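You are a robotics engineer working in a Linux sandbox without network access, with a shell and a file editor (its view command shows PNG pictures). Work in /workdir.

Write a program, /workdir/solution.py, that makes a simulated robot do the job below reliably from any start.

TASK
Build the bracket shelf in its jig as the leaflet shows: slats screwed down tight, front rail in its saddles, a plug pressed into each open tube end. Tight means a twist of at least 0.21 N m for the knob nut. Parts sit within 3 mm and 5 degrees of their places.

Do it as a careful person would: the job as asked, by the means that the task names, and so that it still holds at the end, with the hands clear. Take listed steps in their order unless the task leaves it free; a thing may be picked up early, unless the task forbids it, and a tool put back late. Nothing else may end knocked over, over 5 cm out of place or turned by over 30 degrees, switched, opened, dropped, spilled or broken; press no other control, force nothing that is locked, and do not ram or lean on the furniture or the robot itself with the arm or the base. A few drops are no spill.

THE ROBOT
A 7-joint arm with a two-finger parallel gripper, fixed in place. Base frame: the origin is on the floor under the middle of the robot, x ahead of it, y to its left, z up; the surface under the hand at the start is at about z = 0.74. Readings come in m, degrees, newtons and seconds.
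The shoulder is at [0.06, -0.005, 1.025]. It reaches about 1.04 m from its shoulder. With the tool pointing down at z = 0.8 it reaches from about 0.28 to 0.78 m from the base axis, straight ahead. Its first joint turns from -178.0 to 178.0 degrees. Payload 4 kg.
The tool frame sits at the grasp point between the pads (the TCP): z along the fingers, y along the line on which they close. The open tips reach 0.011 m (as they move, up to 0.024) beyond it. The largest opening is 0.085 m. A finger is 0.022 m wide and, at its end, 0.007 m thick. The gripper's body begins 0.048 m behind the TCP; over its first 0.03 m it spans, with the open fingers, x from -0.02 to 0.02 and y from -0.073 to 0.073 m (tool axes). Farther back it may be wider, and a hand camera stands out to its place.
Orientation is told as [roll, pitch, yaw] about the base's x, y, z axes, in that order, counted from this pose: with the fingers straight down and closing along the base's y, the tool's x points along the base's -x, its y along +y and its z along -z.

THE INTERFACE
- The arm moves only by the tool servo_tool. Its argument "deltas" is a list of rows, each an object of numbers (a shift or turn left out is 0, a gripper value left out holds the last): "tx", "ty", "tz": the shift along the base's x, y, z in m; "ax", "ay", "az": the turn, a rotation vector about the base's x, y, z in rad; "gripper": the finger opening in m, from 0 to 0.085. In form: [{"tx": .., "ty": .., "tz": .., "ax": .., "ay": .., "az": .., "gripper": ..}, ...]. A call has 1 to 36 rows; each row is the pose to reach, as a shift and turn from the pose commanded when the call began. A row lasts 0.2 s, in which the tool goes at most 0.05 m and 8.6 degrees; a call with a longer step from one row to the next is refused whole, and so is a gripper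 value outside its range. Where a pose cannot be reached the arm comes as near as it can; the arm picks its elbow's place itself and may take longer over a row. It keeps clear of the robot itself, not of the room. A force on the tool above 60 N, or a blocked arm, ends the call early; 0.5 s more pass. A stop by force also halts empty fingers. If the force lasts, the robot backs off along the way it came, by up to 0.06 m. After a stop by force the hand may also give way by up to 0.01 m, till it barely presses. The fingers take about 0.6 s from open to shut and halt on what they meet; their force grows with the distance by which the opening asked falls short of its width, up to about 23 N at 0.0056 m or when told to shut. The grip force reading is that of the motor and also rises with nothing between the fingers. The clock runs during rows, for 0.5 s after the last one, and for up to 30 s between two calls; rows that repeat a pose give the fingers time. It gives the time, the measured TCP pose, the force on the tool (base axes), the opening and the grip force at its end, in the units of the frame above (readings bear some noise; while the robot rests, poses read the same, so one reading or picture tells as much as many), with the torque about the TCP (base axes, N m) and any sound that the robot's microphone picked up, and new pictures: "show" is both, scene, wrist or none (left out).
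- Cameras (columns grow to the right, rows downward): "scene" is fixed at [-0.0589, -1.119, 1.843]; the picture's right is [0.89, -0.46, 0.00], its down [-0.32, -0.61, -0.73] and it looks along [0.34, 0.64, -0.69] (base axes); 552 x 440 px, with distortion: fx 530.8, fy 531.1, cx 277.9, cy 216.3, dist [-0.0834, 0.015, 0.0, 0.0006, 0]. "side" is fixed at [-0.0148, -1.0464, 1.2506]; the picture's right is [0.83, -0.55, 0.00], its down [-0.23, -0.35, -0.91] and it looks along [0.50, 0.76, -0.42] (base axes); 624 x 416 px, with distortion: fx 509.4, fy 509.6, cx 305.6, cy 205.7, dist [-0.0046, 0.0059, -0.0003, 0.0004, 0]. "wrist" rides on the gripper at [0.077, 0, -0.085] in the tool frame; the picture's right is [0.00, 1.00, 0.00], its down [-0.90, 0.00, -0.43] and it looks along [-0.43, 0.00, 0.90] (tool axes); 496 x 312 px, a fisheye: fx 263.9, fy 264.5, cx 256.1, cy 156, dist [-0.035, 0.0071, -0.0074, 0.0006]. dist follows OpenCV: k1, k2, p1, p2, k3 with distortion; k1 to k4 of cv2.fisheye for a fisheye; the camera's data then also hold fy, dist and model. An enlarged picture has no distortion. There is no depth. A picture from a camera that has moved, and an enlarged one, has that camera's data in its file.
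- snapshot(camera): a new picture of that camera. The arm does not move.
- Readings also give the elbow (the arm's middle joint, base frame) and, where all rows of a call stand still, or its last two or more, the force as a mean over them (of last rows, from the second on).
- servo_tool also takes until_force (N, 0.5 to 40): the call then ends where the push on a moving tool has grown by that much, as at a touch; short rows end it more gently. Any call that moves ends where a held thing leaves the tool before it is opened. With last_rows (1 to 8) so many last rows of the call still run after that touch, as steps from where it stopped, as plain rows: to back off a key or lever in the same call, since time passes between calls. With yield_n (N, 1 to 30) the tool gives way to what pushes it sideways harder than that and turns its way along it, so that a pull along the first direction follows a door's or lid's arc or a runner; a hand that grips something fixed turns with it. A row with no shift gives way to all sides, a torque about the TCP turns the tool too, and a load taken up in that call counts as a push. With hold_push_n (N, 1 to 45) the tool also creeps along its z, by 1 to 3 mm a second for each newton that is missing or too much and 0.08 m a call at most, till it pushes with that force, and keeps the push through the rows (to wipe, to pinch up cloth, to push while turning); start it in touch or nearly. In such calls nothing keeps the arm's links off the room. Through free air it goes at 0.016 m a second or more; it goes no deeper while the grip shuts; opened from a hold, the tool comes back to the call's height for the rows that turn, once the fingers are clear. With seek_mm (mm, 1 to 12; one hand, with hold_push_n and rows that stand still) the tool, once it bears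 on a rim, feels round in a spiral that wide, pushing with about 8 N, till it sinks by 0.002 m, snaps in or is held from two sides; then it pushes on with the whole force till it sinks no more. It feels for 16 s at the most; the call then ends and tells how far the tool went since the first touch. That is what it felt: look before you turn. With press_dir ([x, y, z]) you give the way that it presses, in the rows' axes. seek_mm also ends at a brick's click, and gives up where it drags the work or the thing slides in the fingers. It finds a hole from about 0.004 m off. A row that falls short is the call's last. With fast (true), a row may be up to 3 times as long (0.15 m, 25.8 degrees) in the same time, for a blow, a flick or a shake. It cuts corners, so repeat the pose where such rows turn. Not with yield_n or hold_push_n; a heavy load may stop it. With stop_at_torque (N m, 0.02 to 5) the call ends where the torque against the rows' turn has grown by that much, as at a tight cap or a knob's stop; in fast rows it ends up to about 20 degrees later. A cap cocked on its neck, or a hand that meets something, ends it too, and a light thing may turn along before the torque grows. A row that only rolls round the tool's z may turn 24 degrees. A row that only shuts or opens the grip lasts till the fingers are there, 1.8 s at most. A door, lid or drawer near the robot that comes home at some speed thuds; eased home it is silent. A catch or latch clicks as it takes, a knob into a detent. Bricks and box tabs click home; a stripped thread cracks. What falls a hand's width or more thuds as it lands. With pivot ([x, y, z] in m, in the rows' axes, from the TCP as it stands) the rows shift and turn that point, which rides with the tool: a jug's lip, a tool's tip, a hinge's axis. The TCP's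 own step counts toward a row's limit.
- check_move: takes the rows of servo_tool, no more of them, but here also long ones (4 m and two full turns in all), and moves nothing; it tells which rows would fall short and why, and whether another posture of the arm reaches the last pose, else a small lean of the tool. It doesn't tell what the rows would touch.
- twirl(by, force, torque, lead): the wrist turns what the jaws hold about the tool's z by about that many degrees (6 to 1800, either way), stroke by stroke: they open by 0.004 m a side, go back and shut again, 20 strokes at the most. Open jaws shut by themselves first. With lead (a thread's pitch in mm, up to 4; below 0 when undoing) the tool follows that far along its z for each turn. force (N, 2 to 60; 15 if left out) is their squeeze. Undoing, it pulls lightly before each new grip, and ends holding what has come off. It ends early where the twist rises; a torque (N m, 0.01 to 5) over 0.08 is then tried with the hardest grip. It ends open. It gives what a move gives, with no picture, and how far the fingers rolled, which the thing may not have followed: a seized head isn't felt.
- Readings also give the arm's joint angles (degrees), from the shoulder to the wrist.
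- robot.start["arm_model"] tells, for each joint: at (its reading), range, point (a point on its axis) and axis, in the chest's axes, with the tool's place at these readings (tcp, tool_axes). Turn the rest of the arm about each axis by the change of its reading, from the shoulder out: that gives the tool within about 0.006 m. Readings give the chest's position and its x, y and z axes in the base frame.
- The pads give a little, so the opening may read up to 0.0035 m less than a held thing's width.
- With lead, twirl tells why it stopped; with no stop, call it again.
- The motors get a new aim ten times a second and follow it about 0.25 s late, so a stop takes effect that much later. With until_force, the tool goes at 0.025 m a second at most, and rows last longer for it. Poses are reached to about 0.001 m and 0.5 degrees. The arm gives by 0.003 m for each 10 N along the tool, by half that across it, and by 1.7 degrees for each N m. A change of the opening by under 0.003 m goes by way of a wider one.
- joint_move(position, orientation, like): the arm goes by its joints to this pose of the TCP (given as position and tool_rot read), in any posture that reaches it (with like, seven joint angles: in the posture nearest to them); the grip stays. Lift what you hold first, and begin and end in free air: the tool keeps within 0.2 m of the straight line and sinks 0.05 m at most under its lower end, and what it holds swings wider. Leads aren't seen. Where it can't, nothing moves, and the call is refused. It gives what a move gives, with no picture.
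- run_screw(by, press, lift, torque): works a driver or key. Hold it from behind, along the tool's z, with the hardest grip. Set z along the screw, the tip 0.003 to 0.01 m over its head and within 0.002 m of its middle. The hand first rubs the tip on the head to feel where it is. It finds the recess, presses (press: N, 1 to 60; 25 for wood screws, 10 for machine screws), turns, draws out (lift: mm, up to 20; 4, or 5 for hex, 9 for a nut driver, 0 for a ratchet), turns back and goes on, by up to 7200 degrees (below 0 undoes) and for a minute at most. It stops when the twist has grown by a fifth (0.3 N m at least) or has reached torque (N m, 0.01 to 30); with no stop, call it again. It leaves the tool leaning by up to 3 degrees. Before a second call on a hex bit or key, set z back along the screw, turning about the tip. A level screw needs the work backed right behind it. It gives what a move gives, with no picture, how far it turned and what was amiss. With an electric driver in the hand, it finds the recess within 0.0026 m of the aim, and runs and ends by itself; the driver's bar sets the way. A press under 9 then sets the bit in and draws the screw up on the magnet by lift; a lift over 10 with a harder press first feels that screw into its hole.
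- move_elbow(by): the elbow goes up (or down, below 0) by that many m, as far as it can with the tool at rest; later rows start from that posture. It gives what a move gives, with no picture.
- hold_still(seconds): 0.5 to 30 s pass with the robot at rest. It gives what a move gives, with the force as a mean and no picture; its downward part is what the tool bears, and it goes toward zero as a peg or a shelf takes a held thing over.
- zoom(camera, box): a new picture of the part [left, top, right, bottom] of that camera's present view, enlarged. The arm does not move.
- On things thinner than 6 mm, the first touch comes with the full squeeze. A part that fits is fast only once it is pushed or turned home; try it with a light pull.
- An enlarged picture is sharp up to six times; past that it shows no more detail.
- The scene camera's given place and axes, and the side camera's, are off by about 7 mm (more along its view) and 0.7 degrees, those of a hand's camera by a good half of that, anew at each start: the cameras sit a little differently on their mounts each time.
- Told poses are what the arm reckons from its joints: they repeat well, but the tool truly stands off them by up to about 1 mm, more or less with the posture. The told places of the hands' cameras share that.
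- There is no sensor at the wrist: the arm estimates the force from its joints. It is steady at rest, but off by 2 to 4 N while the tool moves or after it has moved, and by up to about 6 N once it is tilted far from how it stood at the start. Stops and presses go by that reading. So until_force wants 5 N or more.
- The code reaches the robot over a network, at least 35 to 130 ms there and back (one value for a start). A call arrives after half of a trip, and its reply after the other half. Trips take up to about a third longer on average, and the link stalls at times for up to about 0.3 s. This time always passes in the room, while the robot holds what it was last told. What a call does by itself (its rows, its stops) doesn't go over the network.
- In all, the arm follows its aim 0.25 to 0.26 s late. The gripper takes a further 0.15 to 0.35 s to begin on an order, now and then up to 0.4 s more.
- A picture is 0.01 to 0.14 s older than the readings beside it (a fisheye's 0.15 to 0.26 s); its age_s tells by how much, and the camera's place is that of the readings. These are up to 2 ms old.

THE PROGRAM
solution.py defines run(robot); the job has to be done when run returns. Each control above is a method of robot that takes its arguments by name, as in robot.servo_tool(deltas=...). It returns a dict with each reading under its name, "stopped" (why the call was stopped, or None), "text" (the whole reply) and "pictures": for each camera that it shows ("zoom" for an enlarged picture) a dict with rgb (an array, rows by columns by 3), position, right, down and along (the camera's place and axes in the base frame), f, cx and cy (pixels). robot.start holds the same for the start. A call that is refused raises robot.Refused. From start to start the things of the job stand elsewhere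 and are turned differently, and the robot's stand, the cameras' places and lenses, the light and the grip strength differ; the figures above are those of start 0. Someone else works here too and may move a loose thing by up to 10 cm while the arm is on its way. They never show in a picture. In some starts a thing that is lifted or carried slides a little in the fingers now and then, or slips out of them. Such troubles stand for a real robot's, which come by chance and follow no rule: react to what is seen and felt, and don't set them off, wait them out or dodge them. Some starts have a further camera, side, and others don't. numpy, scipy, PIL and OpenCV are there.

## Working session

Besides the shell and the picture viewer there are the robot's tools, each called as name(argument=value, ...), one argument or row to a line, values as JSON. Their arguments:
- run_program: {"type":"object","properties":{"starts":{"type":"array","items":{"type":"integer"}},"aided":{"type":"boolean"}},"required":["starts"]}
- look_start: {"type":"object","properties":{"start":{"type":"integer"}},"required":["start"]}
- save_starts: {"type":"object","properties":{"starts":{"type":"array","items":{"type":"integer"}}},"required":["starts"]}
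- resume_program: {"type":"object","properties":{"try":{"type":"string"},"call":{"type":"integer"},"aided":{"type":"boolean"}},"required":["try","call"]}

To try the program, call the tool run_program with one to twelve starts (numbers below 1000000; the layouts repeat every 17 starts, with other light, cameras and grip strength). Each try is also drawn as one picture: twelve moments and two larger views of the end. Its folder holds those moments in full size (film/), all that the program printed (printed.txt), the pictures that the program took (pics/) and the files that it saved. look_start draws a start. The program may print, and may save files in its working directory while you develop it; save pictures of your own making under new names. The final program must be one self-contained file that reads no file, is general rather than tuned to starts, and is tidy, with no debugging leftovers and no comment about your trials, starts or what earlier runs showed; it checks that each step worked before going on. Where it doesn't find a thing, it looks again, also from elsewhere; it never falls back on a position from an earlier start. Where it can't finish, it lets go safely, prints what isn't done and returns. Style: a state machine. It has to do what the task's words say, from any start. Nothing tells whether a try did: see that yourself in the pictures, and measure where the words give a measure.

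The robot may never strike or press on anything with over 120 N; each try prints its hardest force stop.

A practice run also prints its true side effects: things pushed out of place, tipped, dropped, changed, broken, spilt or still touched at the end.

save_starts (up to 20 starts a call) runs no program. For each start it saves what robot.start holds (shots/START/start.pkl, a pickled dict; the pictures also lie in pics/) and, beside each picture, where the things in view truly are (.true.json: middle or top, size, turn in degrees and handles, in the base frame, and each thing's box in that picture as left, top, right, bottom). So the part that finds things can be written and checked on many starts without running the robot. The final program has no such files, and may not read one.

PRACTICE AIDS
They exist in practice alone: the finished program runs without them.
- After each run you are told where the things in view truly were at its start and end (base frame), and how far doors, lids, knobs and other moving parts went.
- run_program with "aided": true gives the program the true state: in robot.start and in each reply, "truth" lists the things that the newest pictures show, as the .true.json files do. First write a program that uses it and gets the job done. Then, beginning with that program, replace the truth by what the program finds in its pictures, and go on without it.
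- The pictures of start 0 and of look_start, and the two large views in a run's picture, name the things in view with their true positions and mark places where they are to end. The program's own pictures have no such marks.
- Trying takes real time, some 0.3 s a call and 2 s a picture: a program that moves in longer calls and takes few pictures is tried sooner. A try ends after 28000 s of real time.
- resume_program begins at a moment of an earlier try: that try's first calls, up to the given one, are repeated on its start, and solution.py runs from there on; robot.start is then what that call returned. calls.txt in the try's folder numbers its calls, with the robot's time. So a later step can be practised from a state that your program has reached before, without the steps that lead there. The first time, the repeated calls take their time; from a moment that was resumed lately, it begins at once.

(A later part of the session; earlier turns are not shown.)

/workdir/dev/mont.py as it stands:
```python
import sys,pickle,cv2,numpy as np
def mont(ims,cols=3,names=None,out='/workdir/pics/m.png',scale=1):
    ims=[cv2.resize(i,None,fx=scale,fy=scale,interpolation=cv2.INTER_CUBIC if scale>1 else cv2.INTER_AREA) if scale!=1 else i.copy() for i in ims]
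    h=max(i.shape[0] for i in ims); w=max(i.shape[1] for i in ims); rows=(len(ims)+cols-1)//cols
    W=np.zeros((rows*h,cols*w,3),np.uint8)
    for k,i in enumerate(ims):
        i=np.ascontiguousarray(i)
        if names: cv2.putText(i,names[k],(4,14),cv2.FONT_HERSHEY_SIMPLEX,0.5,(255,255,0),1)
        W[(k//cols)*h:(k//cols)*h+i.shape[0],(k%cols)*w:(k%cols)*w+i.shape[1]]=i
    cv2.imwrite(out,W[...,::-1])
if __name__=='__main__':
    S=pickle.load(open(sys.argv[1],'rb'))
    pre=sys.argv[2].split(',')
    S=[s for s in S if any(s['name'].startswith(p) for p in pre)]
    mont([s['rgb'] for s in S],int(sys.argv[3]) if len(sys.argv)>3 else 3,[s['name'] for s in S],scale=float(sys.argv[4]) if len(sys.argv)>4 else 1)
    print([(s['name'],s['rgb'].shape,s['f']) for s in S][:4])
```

```bash
cd /workdir; cat src/f_bench.py
```

```text
# ---------------------------------------------------------------- the bench and what lies on it

TABLE = shift(z=0.74)


def blue(tint):
    return ramp(-tint[..., 1] - tint[..., 2], -0.2, 0.5)


# The cues below take tints that are counted from the bench top's.

def steel(tint):
    warmth = tint[..., 1] + tint[..., 2]
    return np.minimum(ramp(warmth, -0.1, -0.3), ramp(warmth, -0.85, -0.6))


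def pine(tint):
    return ramp(tint[..., 2], 0.04, 0.13)


def red(tint):
    return ramp(tint[..., 1], 0.2, 0.5)


def black(tint):
    glossy = np.minimum(ramp(tint[..., 0], 0.3, -0.4), steel(tint - 0.05))
    return np.maximum(glossy, np.minimum(ramp(tint[..., 0], -1.1, -1.4), ramp(tint[..., 1] + tint[..., 2], -0.7, -0.5)))


def paper(tint):
    return np.minimum(ramp(tint[..., 1] + tint[..., 2], -0.05, -0.2), ramp(tint[..., 0], -0.4, -0.1))


LOOKALIKES = {BRACKET, RAIL, PLUG, POCKET, LEAFLET, LEAFLET_STAND}, {SLAT, PEDESTAL}, {KNOB}


class Kind:
    """A kind of part: its shape, its looks, and the ways it can be laid on the bench, the handiest first.

    The shape is the same in symmetry turns about its z, and in rolls turns about its length.
    """

    def __init__(self, name, count, shape, cue, tone, rests, symmetry=1, rolls=1):
        self.name, self.count, self.shape, self.cue, self.tone = name, count, shape, cue, np.array(tone)
        self.rests, self.symmetry, self.rolls = rests, symmetry, rolls
        self.small = np.ptp(shape.corners, axis=0).max() < 0.05
        self.core = shape.core(0.0015 if self.small else 0.004)

    def righted(self, place):
        """The same place, told with the most upright of the part's like sides on top."""
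        middle = self.shape.corners.mean(axis=0)
        return max((place @ about(middle, turn("x", 360 * k / self.rolls)) for k in range(self.rolls)), key=lambda twin: twin[2, 2])

    def mistakable(self, place):
        """Places that look much like this one: a bar rolled over one of its long edges, or a small part at rest in any turn."""
        corners = self.shape.corners
        if self.rolls > 1:
            return [place @ about(end, turn("x", angle)) for end in corners[corners[:, 0] > 0] for angle in (-75, -50, -25, 25, 50, 75)]
        rests = [turned @ rest for turned in spun(TABLE, 12) for rest in self.rests if self.small]
        return [pose((Thing(self.shape, place).middle - Thing(self.shape, rest).middle) * (1, 1, 0)) @ rest for rest in rests]


def tipped(height, degrees):
    return shift(z=height) @ turn("y", degrees)


PLUG_IN_HOLDER = shift(z=0.020)

BRACKETS = Kind("bracket", 2, BRACKET, steel, WARMER,
                [*(shift(0.11, 0.11 * face, 0.0125) @ turn("x", 90 * face) for face in (-1, 1)), shift(x=0.15) @ tipped(0.0077, -37.9)])
SLATS = Kind("slat", 2, SLAT, pine, (0, -0.2, -0.9), [np.eye(4), shift(z=0.0225) @ turn("x", 55)], symmetry=2, rolls=2)
RAILS = Kind("rail", 1, RAIL, steel, WARMER, [np.eye(4)], symmetry=2, rolls=4)
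KNOBS = Kind("knob", 4, KNOB, red, LESS_RED,
             [np.eye(4), tipped(0.010, -77), tipped(0.0145, -95), tipped(0.021, 180)], symmetry=5)
PLUGS = Kind("plug", 6, PLUG, black, (0.6, 0.55, 0.55),
             [tipped(0.0122, -77.5), tipped(0.0125, -90), shift(z=0.014), tipped(0.0109, 180)], symmetry=4)

# How the parts are laid out for the job, and the turns in which they are sought.
LAID_OUT = {BRACKETS: (BRACKETS.rests[:2], range(0, 360, 3)), SLATS: (SLATS.rests[:1], range(0, 180, 2)), RAILS: (RAILS.rests, range(0, 180, 2)),
            KNOBS: (KNOBS.rests[:1], [0]), PLUGS: ([PLUG_IN_HOLDER], range(0, 90, 10))}

# Where the camera looks on a tour: a point in the jig's frame, from how far, and the yaws and leans to choose from.
TOUR = (((-0.075, 0, 0.08), 0.36, (180,), (20, 30)), ((-0.10, -0.42, 0), 0.40, (-135, -90, -45), (0, 12)),
        ((-0.06, -0.20, 0), 0.40, (-135, -90, -45), (0, 12)), ((-0.075, 0, 0.08), 0.32, (-110, -90), (15, 25)),
        ((-0.24, -0.05, 0), 0.40, (-90, -45, 0), (0, 12)), ((-0.075, 0, 0.08), 0.34, (-20, 0, 20), (-20, -10, 0)),
        ((-0.12, 0.42, 0), 0.40, (-45, 0, 45), (0, 12)), ((-0.10, 0.22, 0), 0.40, (0, 45), (0, 12)),
        ((-0.075, 0, 0.08), 0.32, (45, 65), (15, 25)))
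WIDER_TOUR = (((0.2, 0.42, 0), 0.45, (0, 30, 60), (-10, -20, -30)), ((0.2, 0.15, 0), 0.45, (-30, 0, 30), (-10, -20, -30)),
              ((-0.06, 0, 0.03), 0.5, (-90, -110, -70), (-42, -35)), ((-0.075, 0, 0.1), 0.48, (-45, 0, 45), (0, 10, -10)),
              ((-0.08, 0, 0.03), 0.42, (-30, 30, -45, 45), (-40, -30)), ((-0.06, 0, 0.03), 0.5, (90, 110, 70), (-42, -35)),
              ((0.1, -0.45, 0), 0.48, (-60, -30, 0), (-10, -20, -30)))


class Part(Thing):
    """A part of the shelf; it is loose until it has been built in, and doubtful once the hand has failed to take it."""

    doubtful = False

    def __init__(self, kind, place):
        super().__init__(kind.shape, place)
        self.kind, self.loose = kind, True

    @property
    def upright(self):
        return self.place[2, 2] > 0.95


class Bench:
    """Knows where things are, and takes the hand about among them."""

    def __init__(self, arm):
        self.arm, self.planner = arm, arm.planner
        self.jig, self.top, self.walls = (Thing(shape, np.eye(4)) for shape in (JIG, BENCH, WALLS))
        self.fixtures, self.parts = [self.jig, self.top, self.walls], []

    def place_jig(self, place):
        self.jig.place = self.top.place = self.walls.place = place

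    def things(self, *left_out):
        return [thing for thing in self.fixtures + self.parts if thing not in left_out]

    def standing(self, *left_out):
        """What rises far enough from the bench to hide things."""
        return [thing for thing in self.things(self.top, self.walls, *left_out)
                if thing.corners[:, 2].max() > self.jig.place[2, 3] + 0.06]

    def loose(self, kind):
        return [part for part in self.parts if part.kind is kind and part.loose]

    def missing(self, kind):
        return kind.count - sum(part.kind is kind for part in self.parts)

    def risk(self, points):
        """How bad a fall from some points would be: the higher and the nearer to an open edge of the bench, the worse."""
        x, y, z = apply(inv(self.jig.place), points).T
        return z + 4 * np.clip(0.05 + 0.3 * z - np.minimum(x - BENCH_AREA[0], y - BENCH_AREA[2]), 0, None)

    def heap(self, part):
        """A part, and after it the loose parts close by it from the top down."""
        points = apply(part.place, part.shape.points(0.01))
        near = [other for other in self.parts if other.loose and other is not part and other.distance(points).min() < 0.02]
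        return [part, *sorted(near, key=lambda other: -other.middle[2])]

    def buried(self, part):
        """Whether a loose part lies on this one."""
        lifted = apply(raised(part.place, 0.012), part.shape.points(0.004))
        return any(other.distance(lifted).min() < -0.004 for other in self.heap(part)[1:])

    def slides(self, part):
        """Level shifts that a part has room for; first those that leave it freest, and in easy reach."""
        points, others = apply(part.place, part.shape.points(0.01)), self.things(part, self.top)
        fixed = [thing for thing in others if thing not in self.heap(part)]
        options = []
        for frame, length in itertools.product(spun(self.jig.place, 12), (0.04, 0.08)):
            slide = length * frame[:3, 0]
            gaps = self.planner.gaps(points + np.linspace(0, 1, 9)[:, None, None] * slide, 0, fixed)
            if gaps.min() > min(gaps[0], 0) - 0.003:
                room, middle = self.planner.gaps((points + slide)[:, None], 0, others).mean(), part.middle + slide
                options.append((self.risk(middle) + 0.3 * max(norm(middle[:2]), 0.6) - room, slide))
        return [slide for _, slide in sorted(options, key=lambda option: option[0])]

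    def free_places(self, kind, rest, spacing):
        """For spots on the bench top, the nearest to the hand first, the turns in which a part has room to rest there.

        The smaller the spacing of the spots, the more turns are tried and the less room will do.
        """
        x0, x1, y0, y1 = BENCH_AREA
        room, others = spacing * (1.375 if kind.small else 0.625), self.things(self.top)
        spots = [self.jig.place @ shift(x, y) for x in np.arange(x0, x1, spacing) for y in np.arange(y0, y1, spacing)]
        turns = np.array([turned @ rest for turned in spun(np.eye(4), round(0.32 / spacing))])
        points = np.array([apply(turned, kind.shape.points(0.025)) for turned in turns])
        for spot in sorted(spots, key=lambda spot: norm(spot[:3, 3] - self.arm.aim[:3, 3])):
            x, y, z = (points + (inv(self.jig.place) @ spot)[:3, 3]).T
            inside = (np.minimum(x - x0, y - y0) - z).min(axis=0) > room / 2
            if inside.any() and self.planner.gaps(spot[None, None, :3, 3], 0, others) > room:
                free = inside & (self.planner.gaps(apply(spot, points), 0, others) > room)
                if free.any():
                    yield spot @ turns[free]

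    def cost(self, tools, onward=()):
        """How awkward it is for the arm to follow some poses and then the handiest of some onward ways."""
        balls, things = self.arm.balls(), self.things()
        cost, joints = self.planner.posture(tools, self.arm.joints, balls, things)
        if joints is None or not onward:
            return cost
        return cost + min(self.planner.posture(way, joints, balls, things)[0] for way in onward)

    def ways_out(self, tool):
        """Straight ways from a pose into the open, the best first."""
        balls, things = self.arm.balls(), self.things()
        back = -tool[:3, 2]
        ways = [UP, back, back * (1, 1, 0) + 0.05 * UP] + [frame[:3, 0] + 0.1 * UP for frame in spun(self.jig.place, 8)]
        options = []
        for way in ways:
            line = [pose(length * way / norm(way)) @ tool for length in np.arange(0, 0.25, 0.01)]
            gaps = self.planner.hand_gap(line, balls, things)
            options += [(gaps[end] - gaps[0] - 0.001 * end, line[:end + 1:2]) for end in (4, 8, 12, 18, 24)
                        if gaps[:end].min() > min(gaps[0] - MM, 0.008)]
        return [line for gain, line in sorted(options, key=lambda option: -option[0]) if gain > 0]

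    def withdraw(self):
        """Takes the hand straight out into the open, if it is not there."""
        arm = self.arm
        for line in self.ways_out(arm.aim):
            if self.planner.can_follow(arm.joints, line, arm.balls(), self.things()):
                return arm.line(line[-1], step=0.015)

    def get_to(self, tools):
        """Takes the tool to the first of some poses, in a posture from which it can follow the rest; tells whether there was a way."""
        arm, things = self.arm, self.things()

        def posture(poses):
            return self.planner.posture(poses, arm.joints, arm.balls(), things)[1]

        joints = posture(tools)
        if joints is None or arm.travel(tools[0], joints, things, self.risk):
            return joints is not None
        self.withdraw()
        entries = ((line[-1], posture([*line[::-1], *tools])) for line in [*self.ways_out(tools[0]), tools[:1]])
        for entry, joints in itertools.islice((pair for pair in entries if pair[1] is not None), 3):
            if arm.travel(entry, joints, things, self.risk):
                arm.line(tools[0], step=0.015)
                return True
        return False

    def go(self, tools):
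        if not self.get_to(tools):
            raise Setback("there is no free way for the arm")

    def look_from(self, tools, points=None):
        """A view from the handiest of some poses, or None if none can be reached."""
        gaps = self.planner.hand_gap(tools, self.arm.balls(), self.things())
        costs = np.array([self.cost([tool]) if gap > 0.025 else np.inf for tool, gap in zip(tools, gaps)])
        costs += [(slant(tool) / 15) ** 2 for tool in tools]
        for index in np.argsort(costs)[:2]:
            if np.isfinite(costs[index]) and self.get_to([tools[index]]):
                return self.arm.look(points)
        return None

    @contextlib.contextmanager
    def keeping_clear_of(self, *things):
        self.fixtures += things
        try:
            yield
        finally:
            self.fixtures = [thing for thing in self.fixtures if thing not in things]

    def tour(self, stops):
        """Views from well above anything that may lie on the bench."""
        self.arm.open_to(0.085)
        with self.keeping_clear_of(Thing(UNSEEN, self.jig.place)):
            views = [self.look_from([viewpoint(self.jig.place @ pose(point), distance, yaw, lean) for yaw in yaws for lean in leans])
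                     for point, distance, yaws, leans in stops]
        return [view for view in views if view]

    def close_ups(self, part, count=3):
        """Enlarged views of a part from directions well apart, with as little in the way as may be."""
        middle, core, others = part.middle, apply(part.place, part.kind.core), self.things(part)
        frame = pose(middle, self.jig.place[:3, :3])
        around = np.vstack([part.corners + step for step in (-0.015, 0.015)])
        tools = [viewpoint(frame, distance, yaw, lean) for distance in ((0.2, 0.28, 0.4) if part.kind.small else (0.3, 0.38))
                 for yaw in range(0, 360, 30) for lean in (25, 0, -25, -45)]
        eyes = np.array([(tool @ MOUNT)[:3, 3] for tool in tools])
        open_view = np.array([np.mean(~np.any([other.hides(core, eye) for other in others], axis=0)) for eye in eyes])
        distances = norm(eyes - middle, axis=1)
        directions, merit, views = (eyes - middle) / distances[:, None], open_view - distances, []
        while len(views) < count and merit.max() > -0.1:
            best = np.flatnonzero(merit > merit.max() - 0.15)
            view = self.look_from([tools[index] for index in best], around)
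            if view is None:
                merit[best] = -1
            else:
                views.append(view)
                way = view.camera[:3, 3] - middle
                merit -= 2 * np.clip(directions @ way / norm(way) - 0.6, 0, None)
        return views


class Finder:
    """Finds the jig and the parts in the hand camera's views, and enters them on the bench."""

    def __init__(self, bench):
        self.bench, self.arm = bench, bench.arm
        self.wood = None    # the bench top's tint

    def spot_jig(self, picture):
        """Finds about where the jig stands from a picture of the whole scene."""
        view = View(picture, camera_place(picture))
        found = Plan([view], TABLE, (0, 1.0, -0.9, 0.6), 0.011, 0.006).search(blue, JIG, np.eye(4), range(0, 360, 5), band=0.015)
        if not found:
            raise Setback("the jig is not in sight")
        turned = [found[0][1] @ about((-0.078, 0, 0), turn("z", angle)) for angle in (0, 90, 180, 270)]
        self.bench.place_jig(max((cover(view, blue(tints(view.rgb)), JIG, place) for place in turned), key=lambda pair: pair[0])[1])

    def calibrate(self, views):
        """Finds the jig exactly, and how the hand camera sits: the jig tells its turn, the fingers its shift."""
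        place = cover(views[0], blue(tints(views[0].rgb)), JIG, self.bench.jig.place)[1]
        place, agreement, error = fit_edges(views, JIG, place, (10, 10, 1, 0, 0, 2), (15, 10, 6, 4, 2), WARMER,
                                            mount_doubt=(4, 4, 5, 0.5, 0.5, 0.5))
        for _ in range(3):
            fingers = [View(view.picture, MOUNT @ self.arm.mount_error @ error) for view in views]
            shifted = fit_edges(fingers, pad_edges(self.arm.opening), np.eye(4), np.zeros(6), (2, 1, 0.7), BRIGHTER,
                                mount_doubt=(2, 2, 2, 0, 0, 0))[2]
            for view in views:
                view.camera = view.camera @ shifted
            place, agreement, turned = fit_edges(views, JIG, place, (3, 3, 3, 0.1, 0.1, 1), (3, 1.5, 1.5), WARMER,
                                                 mount_doubt=(0, 0, 0, 0.5, 0.5, 0.5))
            error = error @ shifted @ turned
        if agreement < 0.5:
            raise Setback("the jig is not where the fixed camera shows it")
        self.bench.place_jig(place)
        self.arm.mount_error = self.arm.mount_error @ error

    def find_leaflet(self, views):
        jig = self.bench.jig
        plan = Plan(views, jig.place, BENCH_AREA, 0, 0.004, [jig])
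        self.wood = np.median(plan.tints[plan.seen], axis=0)
        feet = plan.search(lambda tint: paper(tint - self.wood), LEAFLET_FOOT, np.eye(4), range(-30, 31, 2), band=0.012)
        fits = [fit_edges(views, LEAFLET, foot @ LEAFLET_LEAN, (10, 10, 0, 0, 2, 3), (20, 10, 5, 3), things=[jig], axes=foot)
                for _, foot in feet[:5]]
        place, agreement, _ = max(fits, key=lambda result: result[1], default=(None, 0, None))
        if agreement > 0.45:
            self.bench.fixtures += [Thing(LEAFLET, place), Thing(LEAFLET_STAND, place @ inv(LEAFLET_LEAN))]

    def evidence(self, view, part):
        """What each pixel says for or against a part being there; steel mirrors its surroundings, so little speaks against it."""
        bench, cue = self.bench, part.kind.cue
        group = next(group for group in LOOKALIKES if part.shape in group)
        explained = view.silhouette([view.hand] + [thing for thing in bench.things(part) if thing.shape in group], margin=1)
        evidence = cue(tints(view.rgb) - self.wood)
        counted = view.silhouette([Thing(BENCH_TILES, bench.top.place)]) & ~explained
        return cv2.morphologyEx(np.where(evidence < 0, 0.7 if cue is steel else 2, counted) * evidence, cv2.MORPH_OPEN, np.ones((3, 3)))

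    def colour_share(self, part, views):
        """How much of a part shows its colour in the views, as far as it is in sight."""
        core, others = apply(part.place, part.kind.core), self.bench.things(part, self.bench.top)
        cues = np.concatenate([map_coordinates(part.kind.cue(tints(view.rgb) - self.wood), view.pixels(core).T[::-1], order=0)
                               [view.shows(core, others)] for view in views])
        return np.mean(cues > 0) if len(cues) else 0.0

    def tone(self, part):
        """The change of colour across a part's outline, which is known only where it lies on the bare bench top."""
        jig = self.bench.jig
        return part.kind.tone * (part.corners[:, 2].max() < jig.place[2, 3] + 0.04 and jig.distance(part.middle) > 0.025)

    def fit(self, part, views, guesses, doubt, reaches, others):
        """The place and agreement of a part's edges from each guess; the best is also tried slid along its length."""
        def fitted(guess):
            axes = pose(Thing(part.shape, guess).middle, self.bench.jig.place[:3, :3])
            return fit_edges(views, part.shape, guess, doubt, reaches, self.tone(part), others, axes)[:2]

        fits = list(map(fitted, guesses))
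        best = int(np.argmax([agreement for _, agreement in fits]))
        slid = slid_along(views, part.shape, fits[best][0], self.tone(part), others)
        if slid is not fits[best][0]:
            fits[best] = fitted(slid)
        return fits

    def confirm(self, part, views, doubt=3.0):
        """Tells whether a part at rest is seen at about its known place, and if so corrects that."""
        views = sorted(views, key=lambda view: norm(view.camera[:3, 3] - part.middle))[:3]
        tilt, spin = 0 if self.tone(part).any() else 2, 30 if part.kind is KNOBS else 4
        (place, agreement), = self.fit(part, views, [part.place], (doubt, doubt, 0.7, tilt, tilt, spin), (2 * doubt, doubt, 2, 1.2, 1),
                                       self.bench.standing(part))
        known, part.place = part.place, place
        if agreement < 0.35 or self.colour_share(part, views) < 0.4:
            part.place = known
        return part.place is place

    def find_laid_out(self, views):
        """Enters the parts that lie the way they are laid out for the job."""
        bench = self.bench
        plan = Plan(views, bench.jig.place, BENCH_AREA, 0.02, 0.003, bench.standing())
        for kind, (rests, turns) in LAID_OUT.items():
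            found = [pair for rest in rests for pair in plan.search(lambda tint: kind.cue(tint - self.wood), kind.shape, rest, turns)]
            for score, place in sorted(found, key=lambda pair: -pair[0]):
                if not bench.missing(kind) or score < 0.45:
                    break
                part, points = Part(kind, place), apply(place, kind.shape.points(0.008))
                overlap = max((np.mean(other.distance(points) < 0.002) for other in bench.parts), default=0)
                if overlap < 0.15 and self.confirm(part, views, 4.0):
                    bench.parts.append(part)
        bench.fixtures += [Thing(PEDESTAL, plug.place) for plug in bench.loose(PLUGS)]

    def survey(self):
        """The first look over the bench."""
        views = self.bench.tour(TOUR)
        if len(views) < 4:
            raise Setback("the bench cannot be looked over")
        self.calibrate(views)
        self.find_leaflet(views)
        self.find_laid_out(views)

    def hull(self, part, views, low, high, cell):
        """The support for a part within some limits in the jig's frame."""
        bench, evidences = self.bench, [self.evidence(view, part) for view in views]
        return Hull(views, evidences, bench.jig.place, low, high, cell, bench.things(part, bench.top, bench.walls))

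    def identify(self, part, overviews=()):
        """Looks closely round the known place of a part; tells whether it is there, however it lies, and if so corrects its place."""
        bench, kind = self.bench, part.kind
        views = bench.close_ups(part)
        if len(views) < 2:
            return False
        corners = apply(inv(bench.jig.place), part.corners)
        margin, cell, more = (0.02, 0.0012, ()) if kind.small else (0.05, 0.004, overviews)
        hull = self.hull(part, [*views, *more], np.maximum(corners.min(axis=0) - margin, (-1, -1, 0)), corners.max(axis=0) + margin, cell)

        def best_of(guesses):
            fits = self.fit(part, views, guesses, (3, 3, 3, 8, 8, 8), (6, 4, 3, 2, 1.5, 1) if kind.small else (10, 7, 5, 3, 2, 1.5),
                            bench.things(part, bench.top))
            return max(fits, key=lambda fit: fit[1] + 0.3 * hull.score(kind.core, fit[0]))

        place, agreement = best_of([place for _, place in hull.search(kind.core, 12)])
        if agreement < 0.75:
            place, agreement = best_of([place, *kind.mistakable(place)])
        part.place, part.doubtful = kind.righted(place), False
        return agreement > 0.35 and self.colour_share(part, views) > (0.8 if kind.small else 0.4)

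    def hunt(self, kind, views):
        """Enters the missing parts of a kind, wherever and however they have come to lie."""
        bench = self.bench
        hull = self.hull(Part(kind, np.eye(4)), views, *BENCH_SPACE, 0.007)
        for _ in range(10):
            score, place = hull.search(kind.core, 1)[0]
            if not bench.missing(kind) or score < 0.05:
                break
            part = Part(kind, place)
            hull.clear(part)
            bench.parts.append(part)
            seen = False
            try:
                seen = self.identify(part, views)
            finally:
                if not seen:
                    bench.parts.remove(part)

    def search(self):
        """Looks over the bench anew: forgets the loose parts that have gone, and finds the missing ones."""
        bench = self.bench
        views = bench.tour(TOUR + WIDER_TOUR)
        if not any(thing.shape is LEAFLET for thing in bench.fixtures):
            self.find_leaflet(views)
        bench.parts = [part for part in bench.parts
                       if not part.loose or (not part.doubtful and self.confirm(part, views)) or self.identify(part, views)]
        for kind in filter(bench.missing, LAID_OUT):
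            self.hunt(kind, views)
```

```bash
cd /workdir; cat /tmp/c2.py; cat dev/fake.py; cat dev/lib.py
```

```text
exec(open('/workdir/dev/lib.py').read())
job=state('049_start23','r704'); a=job.arm; b=job.bench; P=b.planner; K=P.kinematics
stop=a.joints.copy(); V=load('049_start23'); T=V.S[134]['tool']
balls=hand_balls(0.085); things=b.things()
c,q0=P.posture([T],np.array([-40,30,0,70,0,80,-100.]),balls,things); print('start',q0.round(1))
a.reading=dict(a.reading,**{'joint angles':q0.tolist(),'position':T[:3,3].tolist(),'gripper_width':0.085}); a.aim=T
class Stop(Exception): pass
def swing(tool,joints):
    print('leg to',joints.round(1),six(tool)); q=np.linspace(a.joints,joints,16); tools=K.forward(q)[0]
    for qq,t,g in zip(q,tools,P.hand_gap(tools,balls,things)): print('   ',qq.round(0),(t[:3,3]*1000).round(),round(g*1000))
    raise Stop
a.swing=swing
p=Part(PLUGS,shift(0.246,0.344,0.751)); b.parts.append(p)
try: b.close_ups(p)
except Stop: pass
print('stop',stop)
exec(open('/workdir/dev/lib.py').read())
import inspect
JT=pickle.load(open('/workdir/dev/jigs_true.pkl','rb'))
def true_parts(k):
    J=shift(JT[k%17][0],JT[k%17][1],0.74)@turn('z',JT[k%17][2]); parts=[]
    T=[]
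    for kk in (k%17,k%17+17):
        for t in truth(kk):
            if not any(s['name']==t['name'] and norm(np.array(s['centre'])-t['centre'])<0.01 for s in T): T.append(t)
    for t in T:
        c=np.array(t['centre']); n=t['name']
        if n=='shelf bracket':
            far=min((inv(J)@[*u['centre'],1])[1] for u in T if u['name']==n)>=(inv(J)@[*c,1])[1]-1e-9
            p=turn('z',JT[k%17][2]+5+180*far)@turn('x',-90); m=Thing(BRACKET,np.eye(4)).middle
            parts.append(Part(BRACKETS,pose(c)@p@pose(-m)))
        else:
            kind={'pine slat':SLATS,'front rail':RAILS,'knob nut':KNOBS,'tube plug':PLUGS}[n]
            parts.append(Part(kind,shift(c[0],c[1],0.76 if kind is PLUGS else 0.74)@turn('z',t['yaw'])))
    return J,parts
LAY=pickle.load(open('/workdir/dev/layouts.pkl','rb'))
class Fake:
    class Refused(Exception): pass
    def __init__(s,k):
        s.start=start(k); s.K=Kinematics(s.start); s.q=np.array(s.start['joint angles']); s.w=0.085; s.t=0
        s.aim=s.K.forward(s.q)[0][0]; s.job=None; s.worst=[]; s.target=None
    def reading(s,stopped=None,text=''):
        return {'position':s.aim[:3,3].tolist(),'tool_rot':Rotation.from_matrix((s.aim@inv(LEVEL_READING))[:3,:3]).as_euler('xyz',degrees=True).tolist(),'joint angles':s.q.tolist(),'gripper_width':s.w,'stopped':stopped,'text':text,'t':s.t,'mean force':[0,0,0]}
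    def watch(s,qs):
        b=s.job.bench; tools=s.K.forward(qs)[0]; balls=hand_balls(s.w)
        th=[t for t in b.things() if t.shape is not UNSEEN and not (isinstance(t,Part) and norm(t.distance(s.aim[None,:3,3]))<0.03 and s.w<0.056 and s.job.arm.shut)]
        g=min(b.planner.hand_gap(tools,balls,th).min(), b.planner.arm_gap(qs,balls,th).min())
        if g<-0.0003: s.worst.append((round(g*1000,1),s.job.step.name,[f.function for f in inspect.stack()[4:8]]))
    def servo_tool(s,deltas,**o):
        a=s.aim; qs=[]; text=''
        for r in deltas:
            v=np.array([r[k] for k in ('tx','ty','tz','ax','ay','az')])
            T=pose(a[:3,3]+v[:3],cv2.Rodrigues(v[3:])[0]@a[:3,:3]); q=s.K.refine(s.q,T); s.t+=0.2
            if s.K.margins(q).min()<2 and s.K.postures(T) is not None:
                P=s.K.postures(T); P=P[(s.K.margins(P).min(axis=1)>2)&(np.abs(P-s.q).max(axis=1)<25)]
                if len(P): q=s.K.refine(P[np.abs(P-s.q).max(axis=1).argmin()],T); print('   (limit)',s.job.step.name)
            if apart(s.K.forward(q)[0][0],T)[0]>0.002 or s.K.margins(q).min()<-3: text='short'; break
            s.q,s.aim=q,T; qs.append(q)
            if 'gripper' in r: s.w=r['gripper'] if r['gripper'] else s.target
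        s.t+=0.6
        if qs: s.watch(np.array(qs))
        return s.reading(None,text)
    def joint_move(s,position,orientation,like):
        T=pose(position,Rotation.from_euler('xyz',orientation,degrees=True).as_matrix())@LEVEL_READING
        q=s.K.refine(np.array(like),T); s.t+=0.75+np.abs(q-s.q).max()/20
        s.watch(np.linspace(s.q,q,20)); s.q,s.aim=q,T; return s.reading()
    def twirl(s,**k): s.w=0.037; return s.reading('torque asked for')
    def snapshot(s,camera): return {'pictures':{camera:None},'text':''}
def _survey(self):
    self.bench.place_jig(self.J); self.bench.tour(TOUR); self.bench.parts=self.true; b=self.bench
    b.fixtures+=[Thing(PEDESTAL,p.place) for p in b.loose(PLUGS) if abs(p.place[2,3]-0.76)<1e-6]
    b.fixtures.append(Thing(LEAFLET,self.J@self.leaf@LEAFLET_LEAN))
LEAF=shift(0.13,-0.33,0)
Finder.survey=_survey; Finder.spot_jig=lambda s,p:None
Finder.confirm=lambda s,*a,**k:True
Finder.identify=lambda s,part,o=():len(s.bench.close_ups(part))>=2 or print('   few close-ups') or True
def _search(s):
    n=len(s.bench.tour(TOUR+WIDER_TOUR))
    if n<14: print('   tour views',n)
Finder.search=_search
Hand.check_grasp=lambda s,v:None
Step.locate=lambda s,view,shape,place,doubt=0:place
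Step.offset=lambda s,*a:np.zeros(3)
class V:
    def __init__(s,c): s.camera=c
Arm.look=lambda s,points=None:V(s.aim@MOUNT)
def _feel(s,goal,force,step=0.005):
    who=inspect.stack()[1].function
    over={'stand_up':0.009,'lower':0.003,'drag':0.008}.get(who,0)
    if not s.follow(between(s.aim,raised(goal,over),step,3)): print('   short in',who)
    return over>0
Arm.feel=_feel
def _press(s,tool,way): s.arm.line(tool(0)); s.arm.heard='snap' if type(s) is PressPlug else ''; return True
PressPlug.insert=PressRailPlug.insert=_press
_ph=PressRailPlug.push_home
def _ph2(s): _ph(s); s.arm.heard='snap'
PressRailPlug.push_home=_ph2
LayRail.offset=lambda s,*a:np.zeros(3)
_pick=Hand.pick
def pick(s,part,grip,*a,**k):
    s.arm.robot.target=grip.width; r=_pick(s,part,grip,*a,**k)
    if r and slant(s.arm.aim)>7 and grip not in (PLUG_ASLANT,PLUG_BY_SIDE): print(f'   {part.kind.name} taken at slant {slant(s.arm.aim):.0f}')
    return r
Hand.pick=pick
_pd=Hand.put_down
def pd(s,*a):
    p=s.arm.held; o=s.origin; _pd(s,*a); J=inv(s.bench.jig.place)
    if p.kind is not PLUGS or 'ALL' in globals(): print('   put',p.kind.name,xyh(J@o).round(),'->',xyh(J@p.place).round(),'up',p.place[2,2].round(2))
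Hand.put_down=pd
_re=Job.rearrange
def rearr(s):
    t0=time.time(); a=xyh(inv(s.bench.jig.place)@s.step.part.place); r=_re(s); print('   rearranged',s.step.name,a.round(),'->',xyh(inv(s.bench.jig.place)@s.step.part.place).round(),'up',s.step.part.place[2,2].round(2),f'{time.time()-t0:.0f}s'); return r

def make(k):
    R=Fake(k); job=Job(R); R.job=job; job.finder.J,job.finder.true=true_parts(k); L=LAY.get(k%17,{}); job.finder.leaf=L.get('leaf',LEAF)
    for p,t in zip([p for p in job.finder.true if p.kind is BRACKETS],L.get('br',())): p.place=t
    return R,job
def attach(job):
    R=Fake(0); R.K=job.arm.planner.kinematics; R.q=job.arm.joints; R.aim=R.K.forward(R.q)[0][0]; R.w=job.arm.opening; R.job=job; job.arm.robot=R; job.arm.aim=R.aim; job.arm.reading=R.reading(); return R
if __name__=='__main__' and len(sys.argv)>1:
    for k in map(int,sys.argv[1:]):
        t0=time.time(); R,job=make(k); print('layout',k,len(job.finder.true)); job.run()
        print('   sim',round(R.t),'cpu',round(time.time()-t0),'hits',R.worst[:6],flush=True)
import glob, pickle, json, time, sys
src = "".join(open(f).read() for f in sorted(glob.glob('/workdir/src/[a-z]_*.py')))
open('/tmp/_lib.py','w').write(src)
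exec(compile(src, '/tmp/_lib.py', 'exec'))
np.set_printoptions(precision=4, suppress=True, linewidth=170)
sys.path.insert(0,'/workdir/dev')
from mont import mont
def start(k): return pickle.load(open(f'/workdir/shots/{k}/start.pkl','rb'))
def truth(k):
    seen=[]
    for f in glob.glob(f'/workdir/shots/{k}/pics/*.true.json'):
        for t in json.load(open(f))['things']:
            if not any(s['name']==t['name'] and s['centre']==t['centre'] for s in seen): seen.append(t)
    return seen
def xyh(T): return np.r_[T[:3,3]*1000, heading(T)].round(2)
def six(T): return np.r_[T[:3,3]*1000, np.degrees(Rotation.from_matrix(T[:3,:3]).as_rotvec())].round(2)
def draw(view, items, scale=1, things=()):
    im=np.ascontiguousarray(view.picture['rgb'])
    if scale!=1: im=cv2.resize(im,None,fx=scale,fy=scale,interpolation=cv2.INTER_CUBIC)
    else: im=im.copy()
    for shape,place in items:
        m=Match(view,shape,place,0.001,np.zeros(3),things)
        if m.count:
            for u in ((view.pixels(apply(place,m.points))+0.5)*scale-0.5).round().astype(int):
                if 0<=u[0]<im.shape[1] and 0<=u[1]<im.shape[0]: im[u[1],u[0]]=(0,255,0)
    return im
class load:
    def __init__(self, run, mount=None): self.S=pickle.load(open(f'/workdir/runs/{run}/shots.pkl','rb')); self.mount=mount
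    def __len__(self): return len(self.S)
    def __getitem__(self, i):
        if isinstance(i,slice): return [self[k] for k in range(len(self))[i]]
        s=self.S[i]
        if 'tool' in s:
            cam=s['camera'] if self.mount is None else s['camera']@inv(s['mount'])@self.mount
            v=View(s['picture'],cam,Thing(hand_shape(s['opening']+0.002),s['tool'])); v.tool=s['tool']; v.opening=s['opening']
        else: v=View(s['picture'],s['camera'])
        v.name=s['name']; return v
def coarse(run):
    l=[l for l in open(f'/workdir/runs/{run}/printed.txt') if l.startswith('coarse')][0]
    a=[float(x) for x in l.split('[')[1].split(']')[0].split()]
    return shift(*np.array(a[:3])*MM)@turn('z',a[3])
def edge_report(items, shape, reach=2.5, tone=np.zeros(3), least=8):
    """items: (view, place). Prints per straight edge the median outward miss in mm."""
    groups={}
    for vi,(view,place) in enumerate(items):
        m=Match(view,shape,place,reach*MM,tone,())
        if m.count<5: continue
        from scipy.spatial import cKDTree
        e=shape.edges[m.index]
        d=norm(view.camera[:3,3]-apply(place,m.points),axis=1)
        miss=-m.misses(place)/view.focal[0]*d*1000
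        for row,x,c,imp in zip(e,miss,m.clear,m.importance):
            if c<0.8 or imp<0.9: continue
            ax=np.abs(np.cross(row[3:6],row[6:9]))
            key=tuple('-' if ax[i]>0.99 else f'{row[i]*1000:.1f}' for i in range(3)) if ax.max()>0.99 and np.abs(row[3:9]).sum()<2.01 else ('round',f'{row[0]*100:.0f}' if abs(row[0])>0.03 else '',f'{row[2]*1000:.0f}')
            groups.setdefault(key+('hole' if row[10] else '',),{}).setdefault(vi,[]).append(x)
    for k,g in sorted(groups.items()):
        if sum(map(len,g.values()))>=least: print(' '.join(f'{x:>7}' for x in k),' '.join(f'{vi}:{np.median(v):+.2f}' for vi,v in g.items() if len(v)>1))
def state(run,name):
    class R:
        start={}
    class U(pickle.Unpickler):
        def persistent_load(s,k): return R if k=='ROBOT' else globals()[k]
    return U(open(f'/workdir/runs/{run}/state_{name}.pkl','rb')).load()[0]
```

```bash
cd /workdir; ls runs/047_start63 | head; head -c 2500 runs/047_start63/calls.txt; echo; grep -c joint_move runs/047_start6*/calls.txt; timeout 200 python3 /tmp/c2.py | head -30
```

```text
calls.txt
film
film.png
pics
printed.txt
solution.py
1 0.1 s snapshot
2 2.7 s servo_tool
3 5.3 s joint_move
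4 6.0 s servo_tool
5 6.1 s snapshot
6 9.4 s joint_move
7 12.7 s joint_move
8 13.5 s servo_tool
9 13.6 s snapshot
10 15.7 s joint_move
11 16.5 s servo_tool
12 16.6 s snapshot
13 18.4 s joint_move
14 20.0 s servo_tool
15 20.1 s snapshot
16 22.1 s joint_move
17 22.9 s servo_tool
18 23.0 s snapshot
19 26.8 s joint_move
20 27.6 s servo_tool
21 27.7 s snapshot
22 30.6 s joint_move
23 31.4 s servo_tool
24 31.5 s snapshot
25 33.6 s joint_move
26 34.4 s servo_tool
27 34.5 s snapshot
28 36.8 s joint_move
29 37.5 s servo_tool
30 37.6 s snapshot
31 49.2 s servo_tool
32 50.8 s joint_move
33 54.3 s joint_move
34 55.9 s joint_move
35 56.7 s servo_tool
36 56.8 s zoom
37 57.6 s servo_tool
38 59.6 s servo_tool
39 61.5 s servo_tool
40 63.1 s servo_tool
41 67.8 s joint_move
42 71.2 s joint_move
43 73.8 s joint_move
44 75.9 s servo_tool
45 78.1 s servo_tool
46 79.7 s servo_tool
47 81.1 s servo_tool
48 82.0 s servo_tool
49 83.2 s joint_move
50 87.6 s joint_move
51 88.7 s joint_move
52 89.5 s servo_tool
53 89.6 s zoom
54 91.3 s servo_tool
55 93.3 s servo_tool
56 95.2 s servo_tool
57 96.8 s servo_tool
58 99.8 s joint_move
59 103.5 s joint_move
60 105.1 s joint_move
61 105.9 s servo_tool
62 106.0 s snapshot
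63 107.5 s servo_tool
64 109.1 s servo_tool
65 110.2 s servo_tool
66 111.6 s servo_tool
67 113.0 s servo_tool
68 114.2 s servo_tool
69 116.8 s joint_move
70 118.7 s joint_move
71 119.5 s servo_tool
72 119.6 s zoom
73 121.2 s servo_tool
74 123.5 s servo_tool
75 124.8 s servo_tool
76 126.4 s servo_tool
77 128.5 s joint_move
78 129.3 s servo_tool
79 129.4 s snapshot
80 130.6 s servo_tool
81 131.8 s servo_tool
82 132.8 s servo_tool
83 134.2 s servo_tool
84 135.4 s servo_tool
85 137.0 s servo_tool
86 138.8 s servo_tool
87 139.6 s servo_tool
88 139.6 s zoom
89 141.0 s servo_tool
90 144.7 s joint_move
91 148.3 s joint_move
92 149.1 s servo_tool
93 149.2 s zoom
94 150.9 s servo_tool
95 152.9 s servo_tool
96 154.8 s servo_tool
97 156.4 s servo_tool
98 159.3 s joint_move
99 162.7 s joint_move
100 166.1 s joint_move
101 167.8 s joint_move
102 168.6 s servo_tool
103 168.6 s snapshot
104 170.1 s servo_tool
105 171.8 s servo_tool
106 173.0 s servo_tool
107 174.4 s servo_tool
108 176.0 s servo_tool
109 177.2 s servo_tool
110 179.9 s joint_move
111 181.8 s joint_move
112 182.6 s servo_tool
113 182.7 s zoom
114 184.3 s servo_tool
115 186.3 s servo_tool
116 187.8 s servo_tool
117 189.3 s servo_tool
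118 190.7 s servo_tool
119 191.5 s servo_to
runs/047_start63/calls.txt:143
runs/047_start64/calls.txt:172
runs/047_start65/calls.txt:309
runs/047_start66/calls.txt:229
start [-60.8  38.3  -0.   52.5 -32.   72.7  65.9]
leg to [  9.9  20.2 -33.7 119.3 -21.7  40.5  94.8] [ 262.35  315.62  919.61  -78.46 -136.    -17.74]
    [-61.  38.  -0.  53. -32.  73.  66.] [ 522. -502. 1099.] 60
    [-56.  37.  -2.  57. -31.  71.  68.] [ 564. -441. 1087.] 60
    [-51.  36.  -5.  61. -31.  68.  70.] [ 598. -375. 1074.] 60
    [-47.  35.  -7.  66. -30.  66.  72.] [ 623. -305. 1062.] 60
    [-42.  33.  -9.  70. -29.  64.  74.] [ 639. -232. 1049.] 60
    [-37.  32. -11.  75. -29.  62.  76.] [ 645. -158. 1037.] 60
    [-33.  31. -13.  79. -28.  60.  77.] [ 642.  -85. 1024.] 60
    [-28.  30. -16.  84. -27.  58.  79.] [ 628.  -14. 1012.] 60
    [-23.  29. -18.  88. -26.  56.  81.] [ 605.   53. 1000.] 38
    [-18.  27. -20.  93. -26.  53.  83.] [573. 115. 988.] 54
    [-14.  26. -22.  97. -25.  51.  85.] [533. 171. 976.] 58
    [ -9.  25. -25. 102. -24.  49.  87.] [486. 219. 965.] 60
    [ -4.  24. -27. 106. -24.  47.  89.] [434. 258. 953.] 60
    [  0.  23. -29. 110. -23.  45.  91.] [378. 287. 942.] 60
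    [  5.  21. -31. 115. -22.  43.  93.] [320. 306. 931.] 60
    [ 10.  20. -34. 119. -22.  40.  95.] [262. 316. 920.] 60
stop [-11.2  22.3  -9.  103.   -7.5  54.7  67.1]
```

```bash
cd /workdir; cat dev/dbg.py; cat dev/full.py; cat src/a_geometry.py
```

```text
import pickle, time
np.set_printoptions(precision=4, suppress=True, linewidth=170)
SHOTS = []
LOG=open('log.txt','a',buffering=1)
def log(*a): print(*a,file=LOG)
def xyh(T): return np.r_[T[:3,3]*1000, heading(T)].round(2)
def six(T): return np.r_[T[:3,3]*1000, np.degrees(Rotation.from_matrix(T[:3,:3]).as_rotvec())].round(2)
def tail(r): return ' | '.join(l[:200] for l in r['text'].split('\n') if l.strip() and (':' not in l[:16] or any(k in l for k in ('stop','press','sound','heard'))) and not l.startswith('joints allow'))
_look = Arm.look
def _rec(self, *a, **k):
    v = _look(self, *a, **k)
    SHOTS.append(dict(name=f"{len(SHOTS)}", rgb=v.picture['rgb'], f=v.picture['f'], picture={k_:x for k_,x in v.picture.items()}, camera=v.camera.copy(), mount=self.mount_error.copy(), tool=self.aim.copy(), opening=self.opening, t=self.reading['t'], call=NCALL[0]))
    return v
Arm.look = _rec
_call = Arm.call
NCALL=[0]
VERBOSE=[True]
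def _logged(self, control, **k):
    r = _call(self, control, **k); NCALL[0]+=1
    if VERBOSE[0] and 'position' in r:
        opts={a:b for a,b in k.items() if a not in('deltas','position','orientation','like')}
        log(f"  [{NCALL[0]}] {control[:5]} {len(k.get('deltas',[])) or ''} {opts or ''} t={r['t']} p={np.round(np.array(r['position'])*1000,1).tolist()} F={r['ft_force']} w={r['gripper_width']*1000:.1f}".replace(', ',' '), tail(r))
    return r
Arm.call = _logged
def save(): pickle.dump(SHOTS, open('shots.pkl','wb'))
SCENE_CAMS={}
def peek(arm, name, pt, half=40, cam='side'):
    if cam not in SCENE_CAMS: SCENE_CAMS[cam]=arm.robot.snapshot(camera=cam)['pictures'][cam]; NCALL[0]+=1
    p=SCENE_CAMS[cam]; u=View(p,camera_place(p)).pixels(np.array([pt]))[0]
    u=np.clip(u,[half,half*0.7],np.array(p['rgb'].shape[1::-1])-[half,half*0.7])
    z=arm.robot.zoom(camera=cam,box=[int(u[0]-half),int(u[1]-half*0.7),int(u[0]+half),int(u[1]+half*0.7)])['pictures']['zoom']; NCALL[0]+=1
    SHOTS.append(dict(name=f"{len(SHOTS)}{name}", rgb=z['rgb'], f=z['f'], picture=z, camera=camera_place(z), call=NCALL[0]))
import io, base64, zlib
def _names():
    return {id(v):k for k,v in globals().items() if isinstance(v,(type,Shape,Kind,Grip)) or callable(v) and getattr(v,'__globals__',None) is globals()}
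def snap(job,name):
    names=_names(); robot=job.arm.robot
    class P(pickle.Pickler):
        def persistent_id(s,o):
            return 'ROBOT' if o is robot else names.get(id(o))
    f=io.BytesIO(); job.arm.reading={k:v for k,v in job.arm.reading.items() if k!='pictures'}
    job.arm.lens=dict(job.arm.lens,rgb=job.arm.lens['rgb']*0); P(f).dump((job,NCALL[0]))
    open(f'state_{name}.pkl','wb').write(f.getvalue()); log('STATE',name,'call',NCALL[0],'t',job.arm.reading['t'])
def restore(robot):
    class U(pickle.Unpickler):
        def persistent_load(s,k): return robot if k=='ROBOT' else globals()[k]
    jobs=[U(io.BytesIO(zlib.decompress(base64.b64decode(s)))).load() for s in STATE]
    job,NCALL[0]=min(jobs,key=lambda j:abs(j[0].arm.reading['t']-robot.start.get('t',0))+100*norm(np.array(j[0].arm.reading['position'])-robot.start.get('position',0)))
    return job
_fit=fit_edges
def fit_edges(views,shape,place,doubt,*a,**k):
    r=_fit(views,shape,place,doubt,*a,**k)
    if VERBOSE[0] and len(views)==1:
        ax=k.get('axes'); ax=place if ax is None else ax
        log('  fit',_names().get(id(shape)),six(inv(ax)@r[0]@inv(place)@ax),round(r[1],2))
        if SHOTS: SHOTS[-1].setdefault('fits',[]).append((_names().get(id(shape)),r[0],place))
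    return r
_offset=Step.offset
def _j(self,views,*a):
    r=_offset(self,views,*a); log('  offset',self.name,(r*1000).round(1)); return r
Step.offset=_j
_share=Finder.colour_share
def _s(self,part,views):
    r=_share(self,part,views); log('  share',part.kind.name,len(views),round(r,2)); return r
Finder.colour_share=_s
_ident=Finder.identify
def _i(self,part,*o):
    a=part.middle; n=len(SHOTS); r=_ident(self,part,*o); log('  IDENTIFY',part.kind.name,r,'from',(a*1000).round(),'to',(part.middle*1000).round(),'up',part.place[2,:3].round(2),'shots',n,len(SHOTS))
    for s in SHOTS[n:]: s.setdefault('fits',[]).append((_names().get(id(part.shape)),part.place,None))
    return r
Finder.identify=_i

_choose=Job.choose; _recover=Job.recover
NS=[0]
def _c(self):
    k=sum(s.done for s in self.steps); NS[0]+=1; snap(self,f'{k}c{NCALL[0]}'); save(); log('== next',k,'cpu',round(time.process_time()),'wall',round(time.time()-T0)); return _choose(self)
def _r(self):
    print('  (call',NCALL[0],'t',self.arm.reading['t'],')'); log('== RECOVER')
    snap(self,f'r{NCALL[0]}'); save()
    peek(self.arm,'s',self.bench.jig.middle,150,'scene')
    if STOP[0] or self.step.tries>MAXT[0]: return State.FINISH
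    return _recover(self)
Job.choose=_c; Job.recover=_r
_pd=Hand.put_down
def _p(s,*a):
    p=s.arm.held; o=s.origin; J=inv(s.bench.jig.place); sl=slant(o@s.arm.grasp); _pd(s,*a)
    (log if p.kind is PLUGS and sl>45 else print)('  put',p.kind.name,xyh(J@o)[:3].round(),'->',xyh(J@p.place)[:3].round(),'slant',round(sl),'call',NCALL[0])
Hand.put_down=_p
T0=time.time(); STOP=[False]; MAXT=[3]
def run(robot):
    try:
        if 'STATE' in globals(): restore(robot).run(State[BEGIN])
        else: Job(robot).run()
    finally:
        save(); print('end: calls',NCALL[0],'cpu',round(time.process_time()),'wall',round(time.time()-T0))
"""Builds the bracket shelf in its jig, in the order that the leaflet shows.

The hand camera finds the jig and the parts by fitting their shapes to its pictures. Every
grasp and journey is planned against those shapes, and every step is checked by touch and by
sight before the state machine at the end of this file goes on to the next.
"""
import contextlib
import enum
import itertools

import cv2
import numpy as np
from scipy.ndimage import map_coordinates
from scipy.spatial.transform import Rotation

MM = 0.001
UP = np.array([0, 0, 1.0])
inv = np.linalg.inv
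norm = np.linalg.norm


class Setback(Exception):
    """A step did not go as it should; the message says what was seen or felt."""


class Refusal(Setback):
    """The robot refused a call, and nothing moved."""


# ---------------------------------------------------------------- poses (4 x 4 matrices)

def pose(position=(0, 0, 0), rotation=np.eye(3)):
    result = np.eye(4)
    result[:3, :3], result[:3, 3] = rotation, position
    return result


def shift(x=0.0, y=0.0, z=0.0):
    return pose((x, y, z))


def screw(motion):
    """The pose given by a shift and a rotation vector."""
    return pose(motion[:3], cv2.Rodrigues(np.array(motion[3:], float))[0])


def turn(axis, degrees):
    return screw(np.radians(degrees) * np.eye(6)[3 + "xyz".index(axis)])


def apply(frame, points):
    return np.asarray(points) @ frame[:3, :3].T + frame[:3, 3]


def rotation_between(start, end):
    return Rotation.from_matrix(end[:3, :3] @ start[:3, :3].T).as_rotvec()


def apart(first, second):
    """The distance and the angle in degrees between two poses."""
    return norm(first[:3, 3] - second[:3, 3]), np.degrees(norm(rotation_between(first, second)))


def between(start, end, step, degrees):
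    """Evenly spaced poses on the straight way from start (left out) to end."""
    distance, angle = apart(start, end)
    count = max(1, int(np.ceil(max(distance / step, angle / degrees))))
    way, swing = end[:3, 3] - start[:3, 3], rotation_between(start, end)
    return [pose(start[:3, 3] + share * way, cv2.Rodrigues(share * swing)[0] @ start[:3, :3])
            for share in np.arange(1, count + 1) / count]


def raised(frame, height):
    return shift(z=height) @ frame


def spun(frame, count):
    """A frame in each of so many even turns about its z."""
    return [frame @ turn("z", 360 * k / count) for k in range(count)]


def heading(frame):
    return np.degrees(np.arctan2(frame[1, 0], frame[0, 0]))


def about(point, motion):
    """A motion carried out about a point instead of the origin."""
    return pose(point) @ motion @ pose(-np.asarray(point))
```

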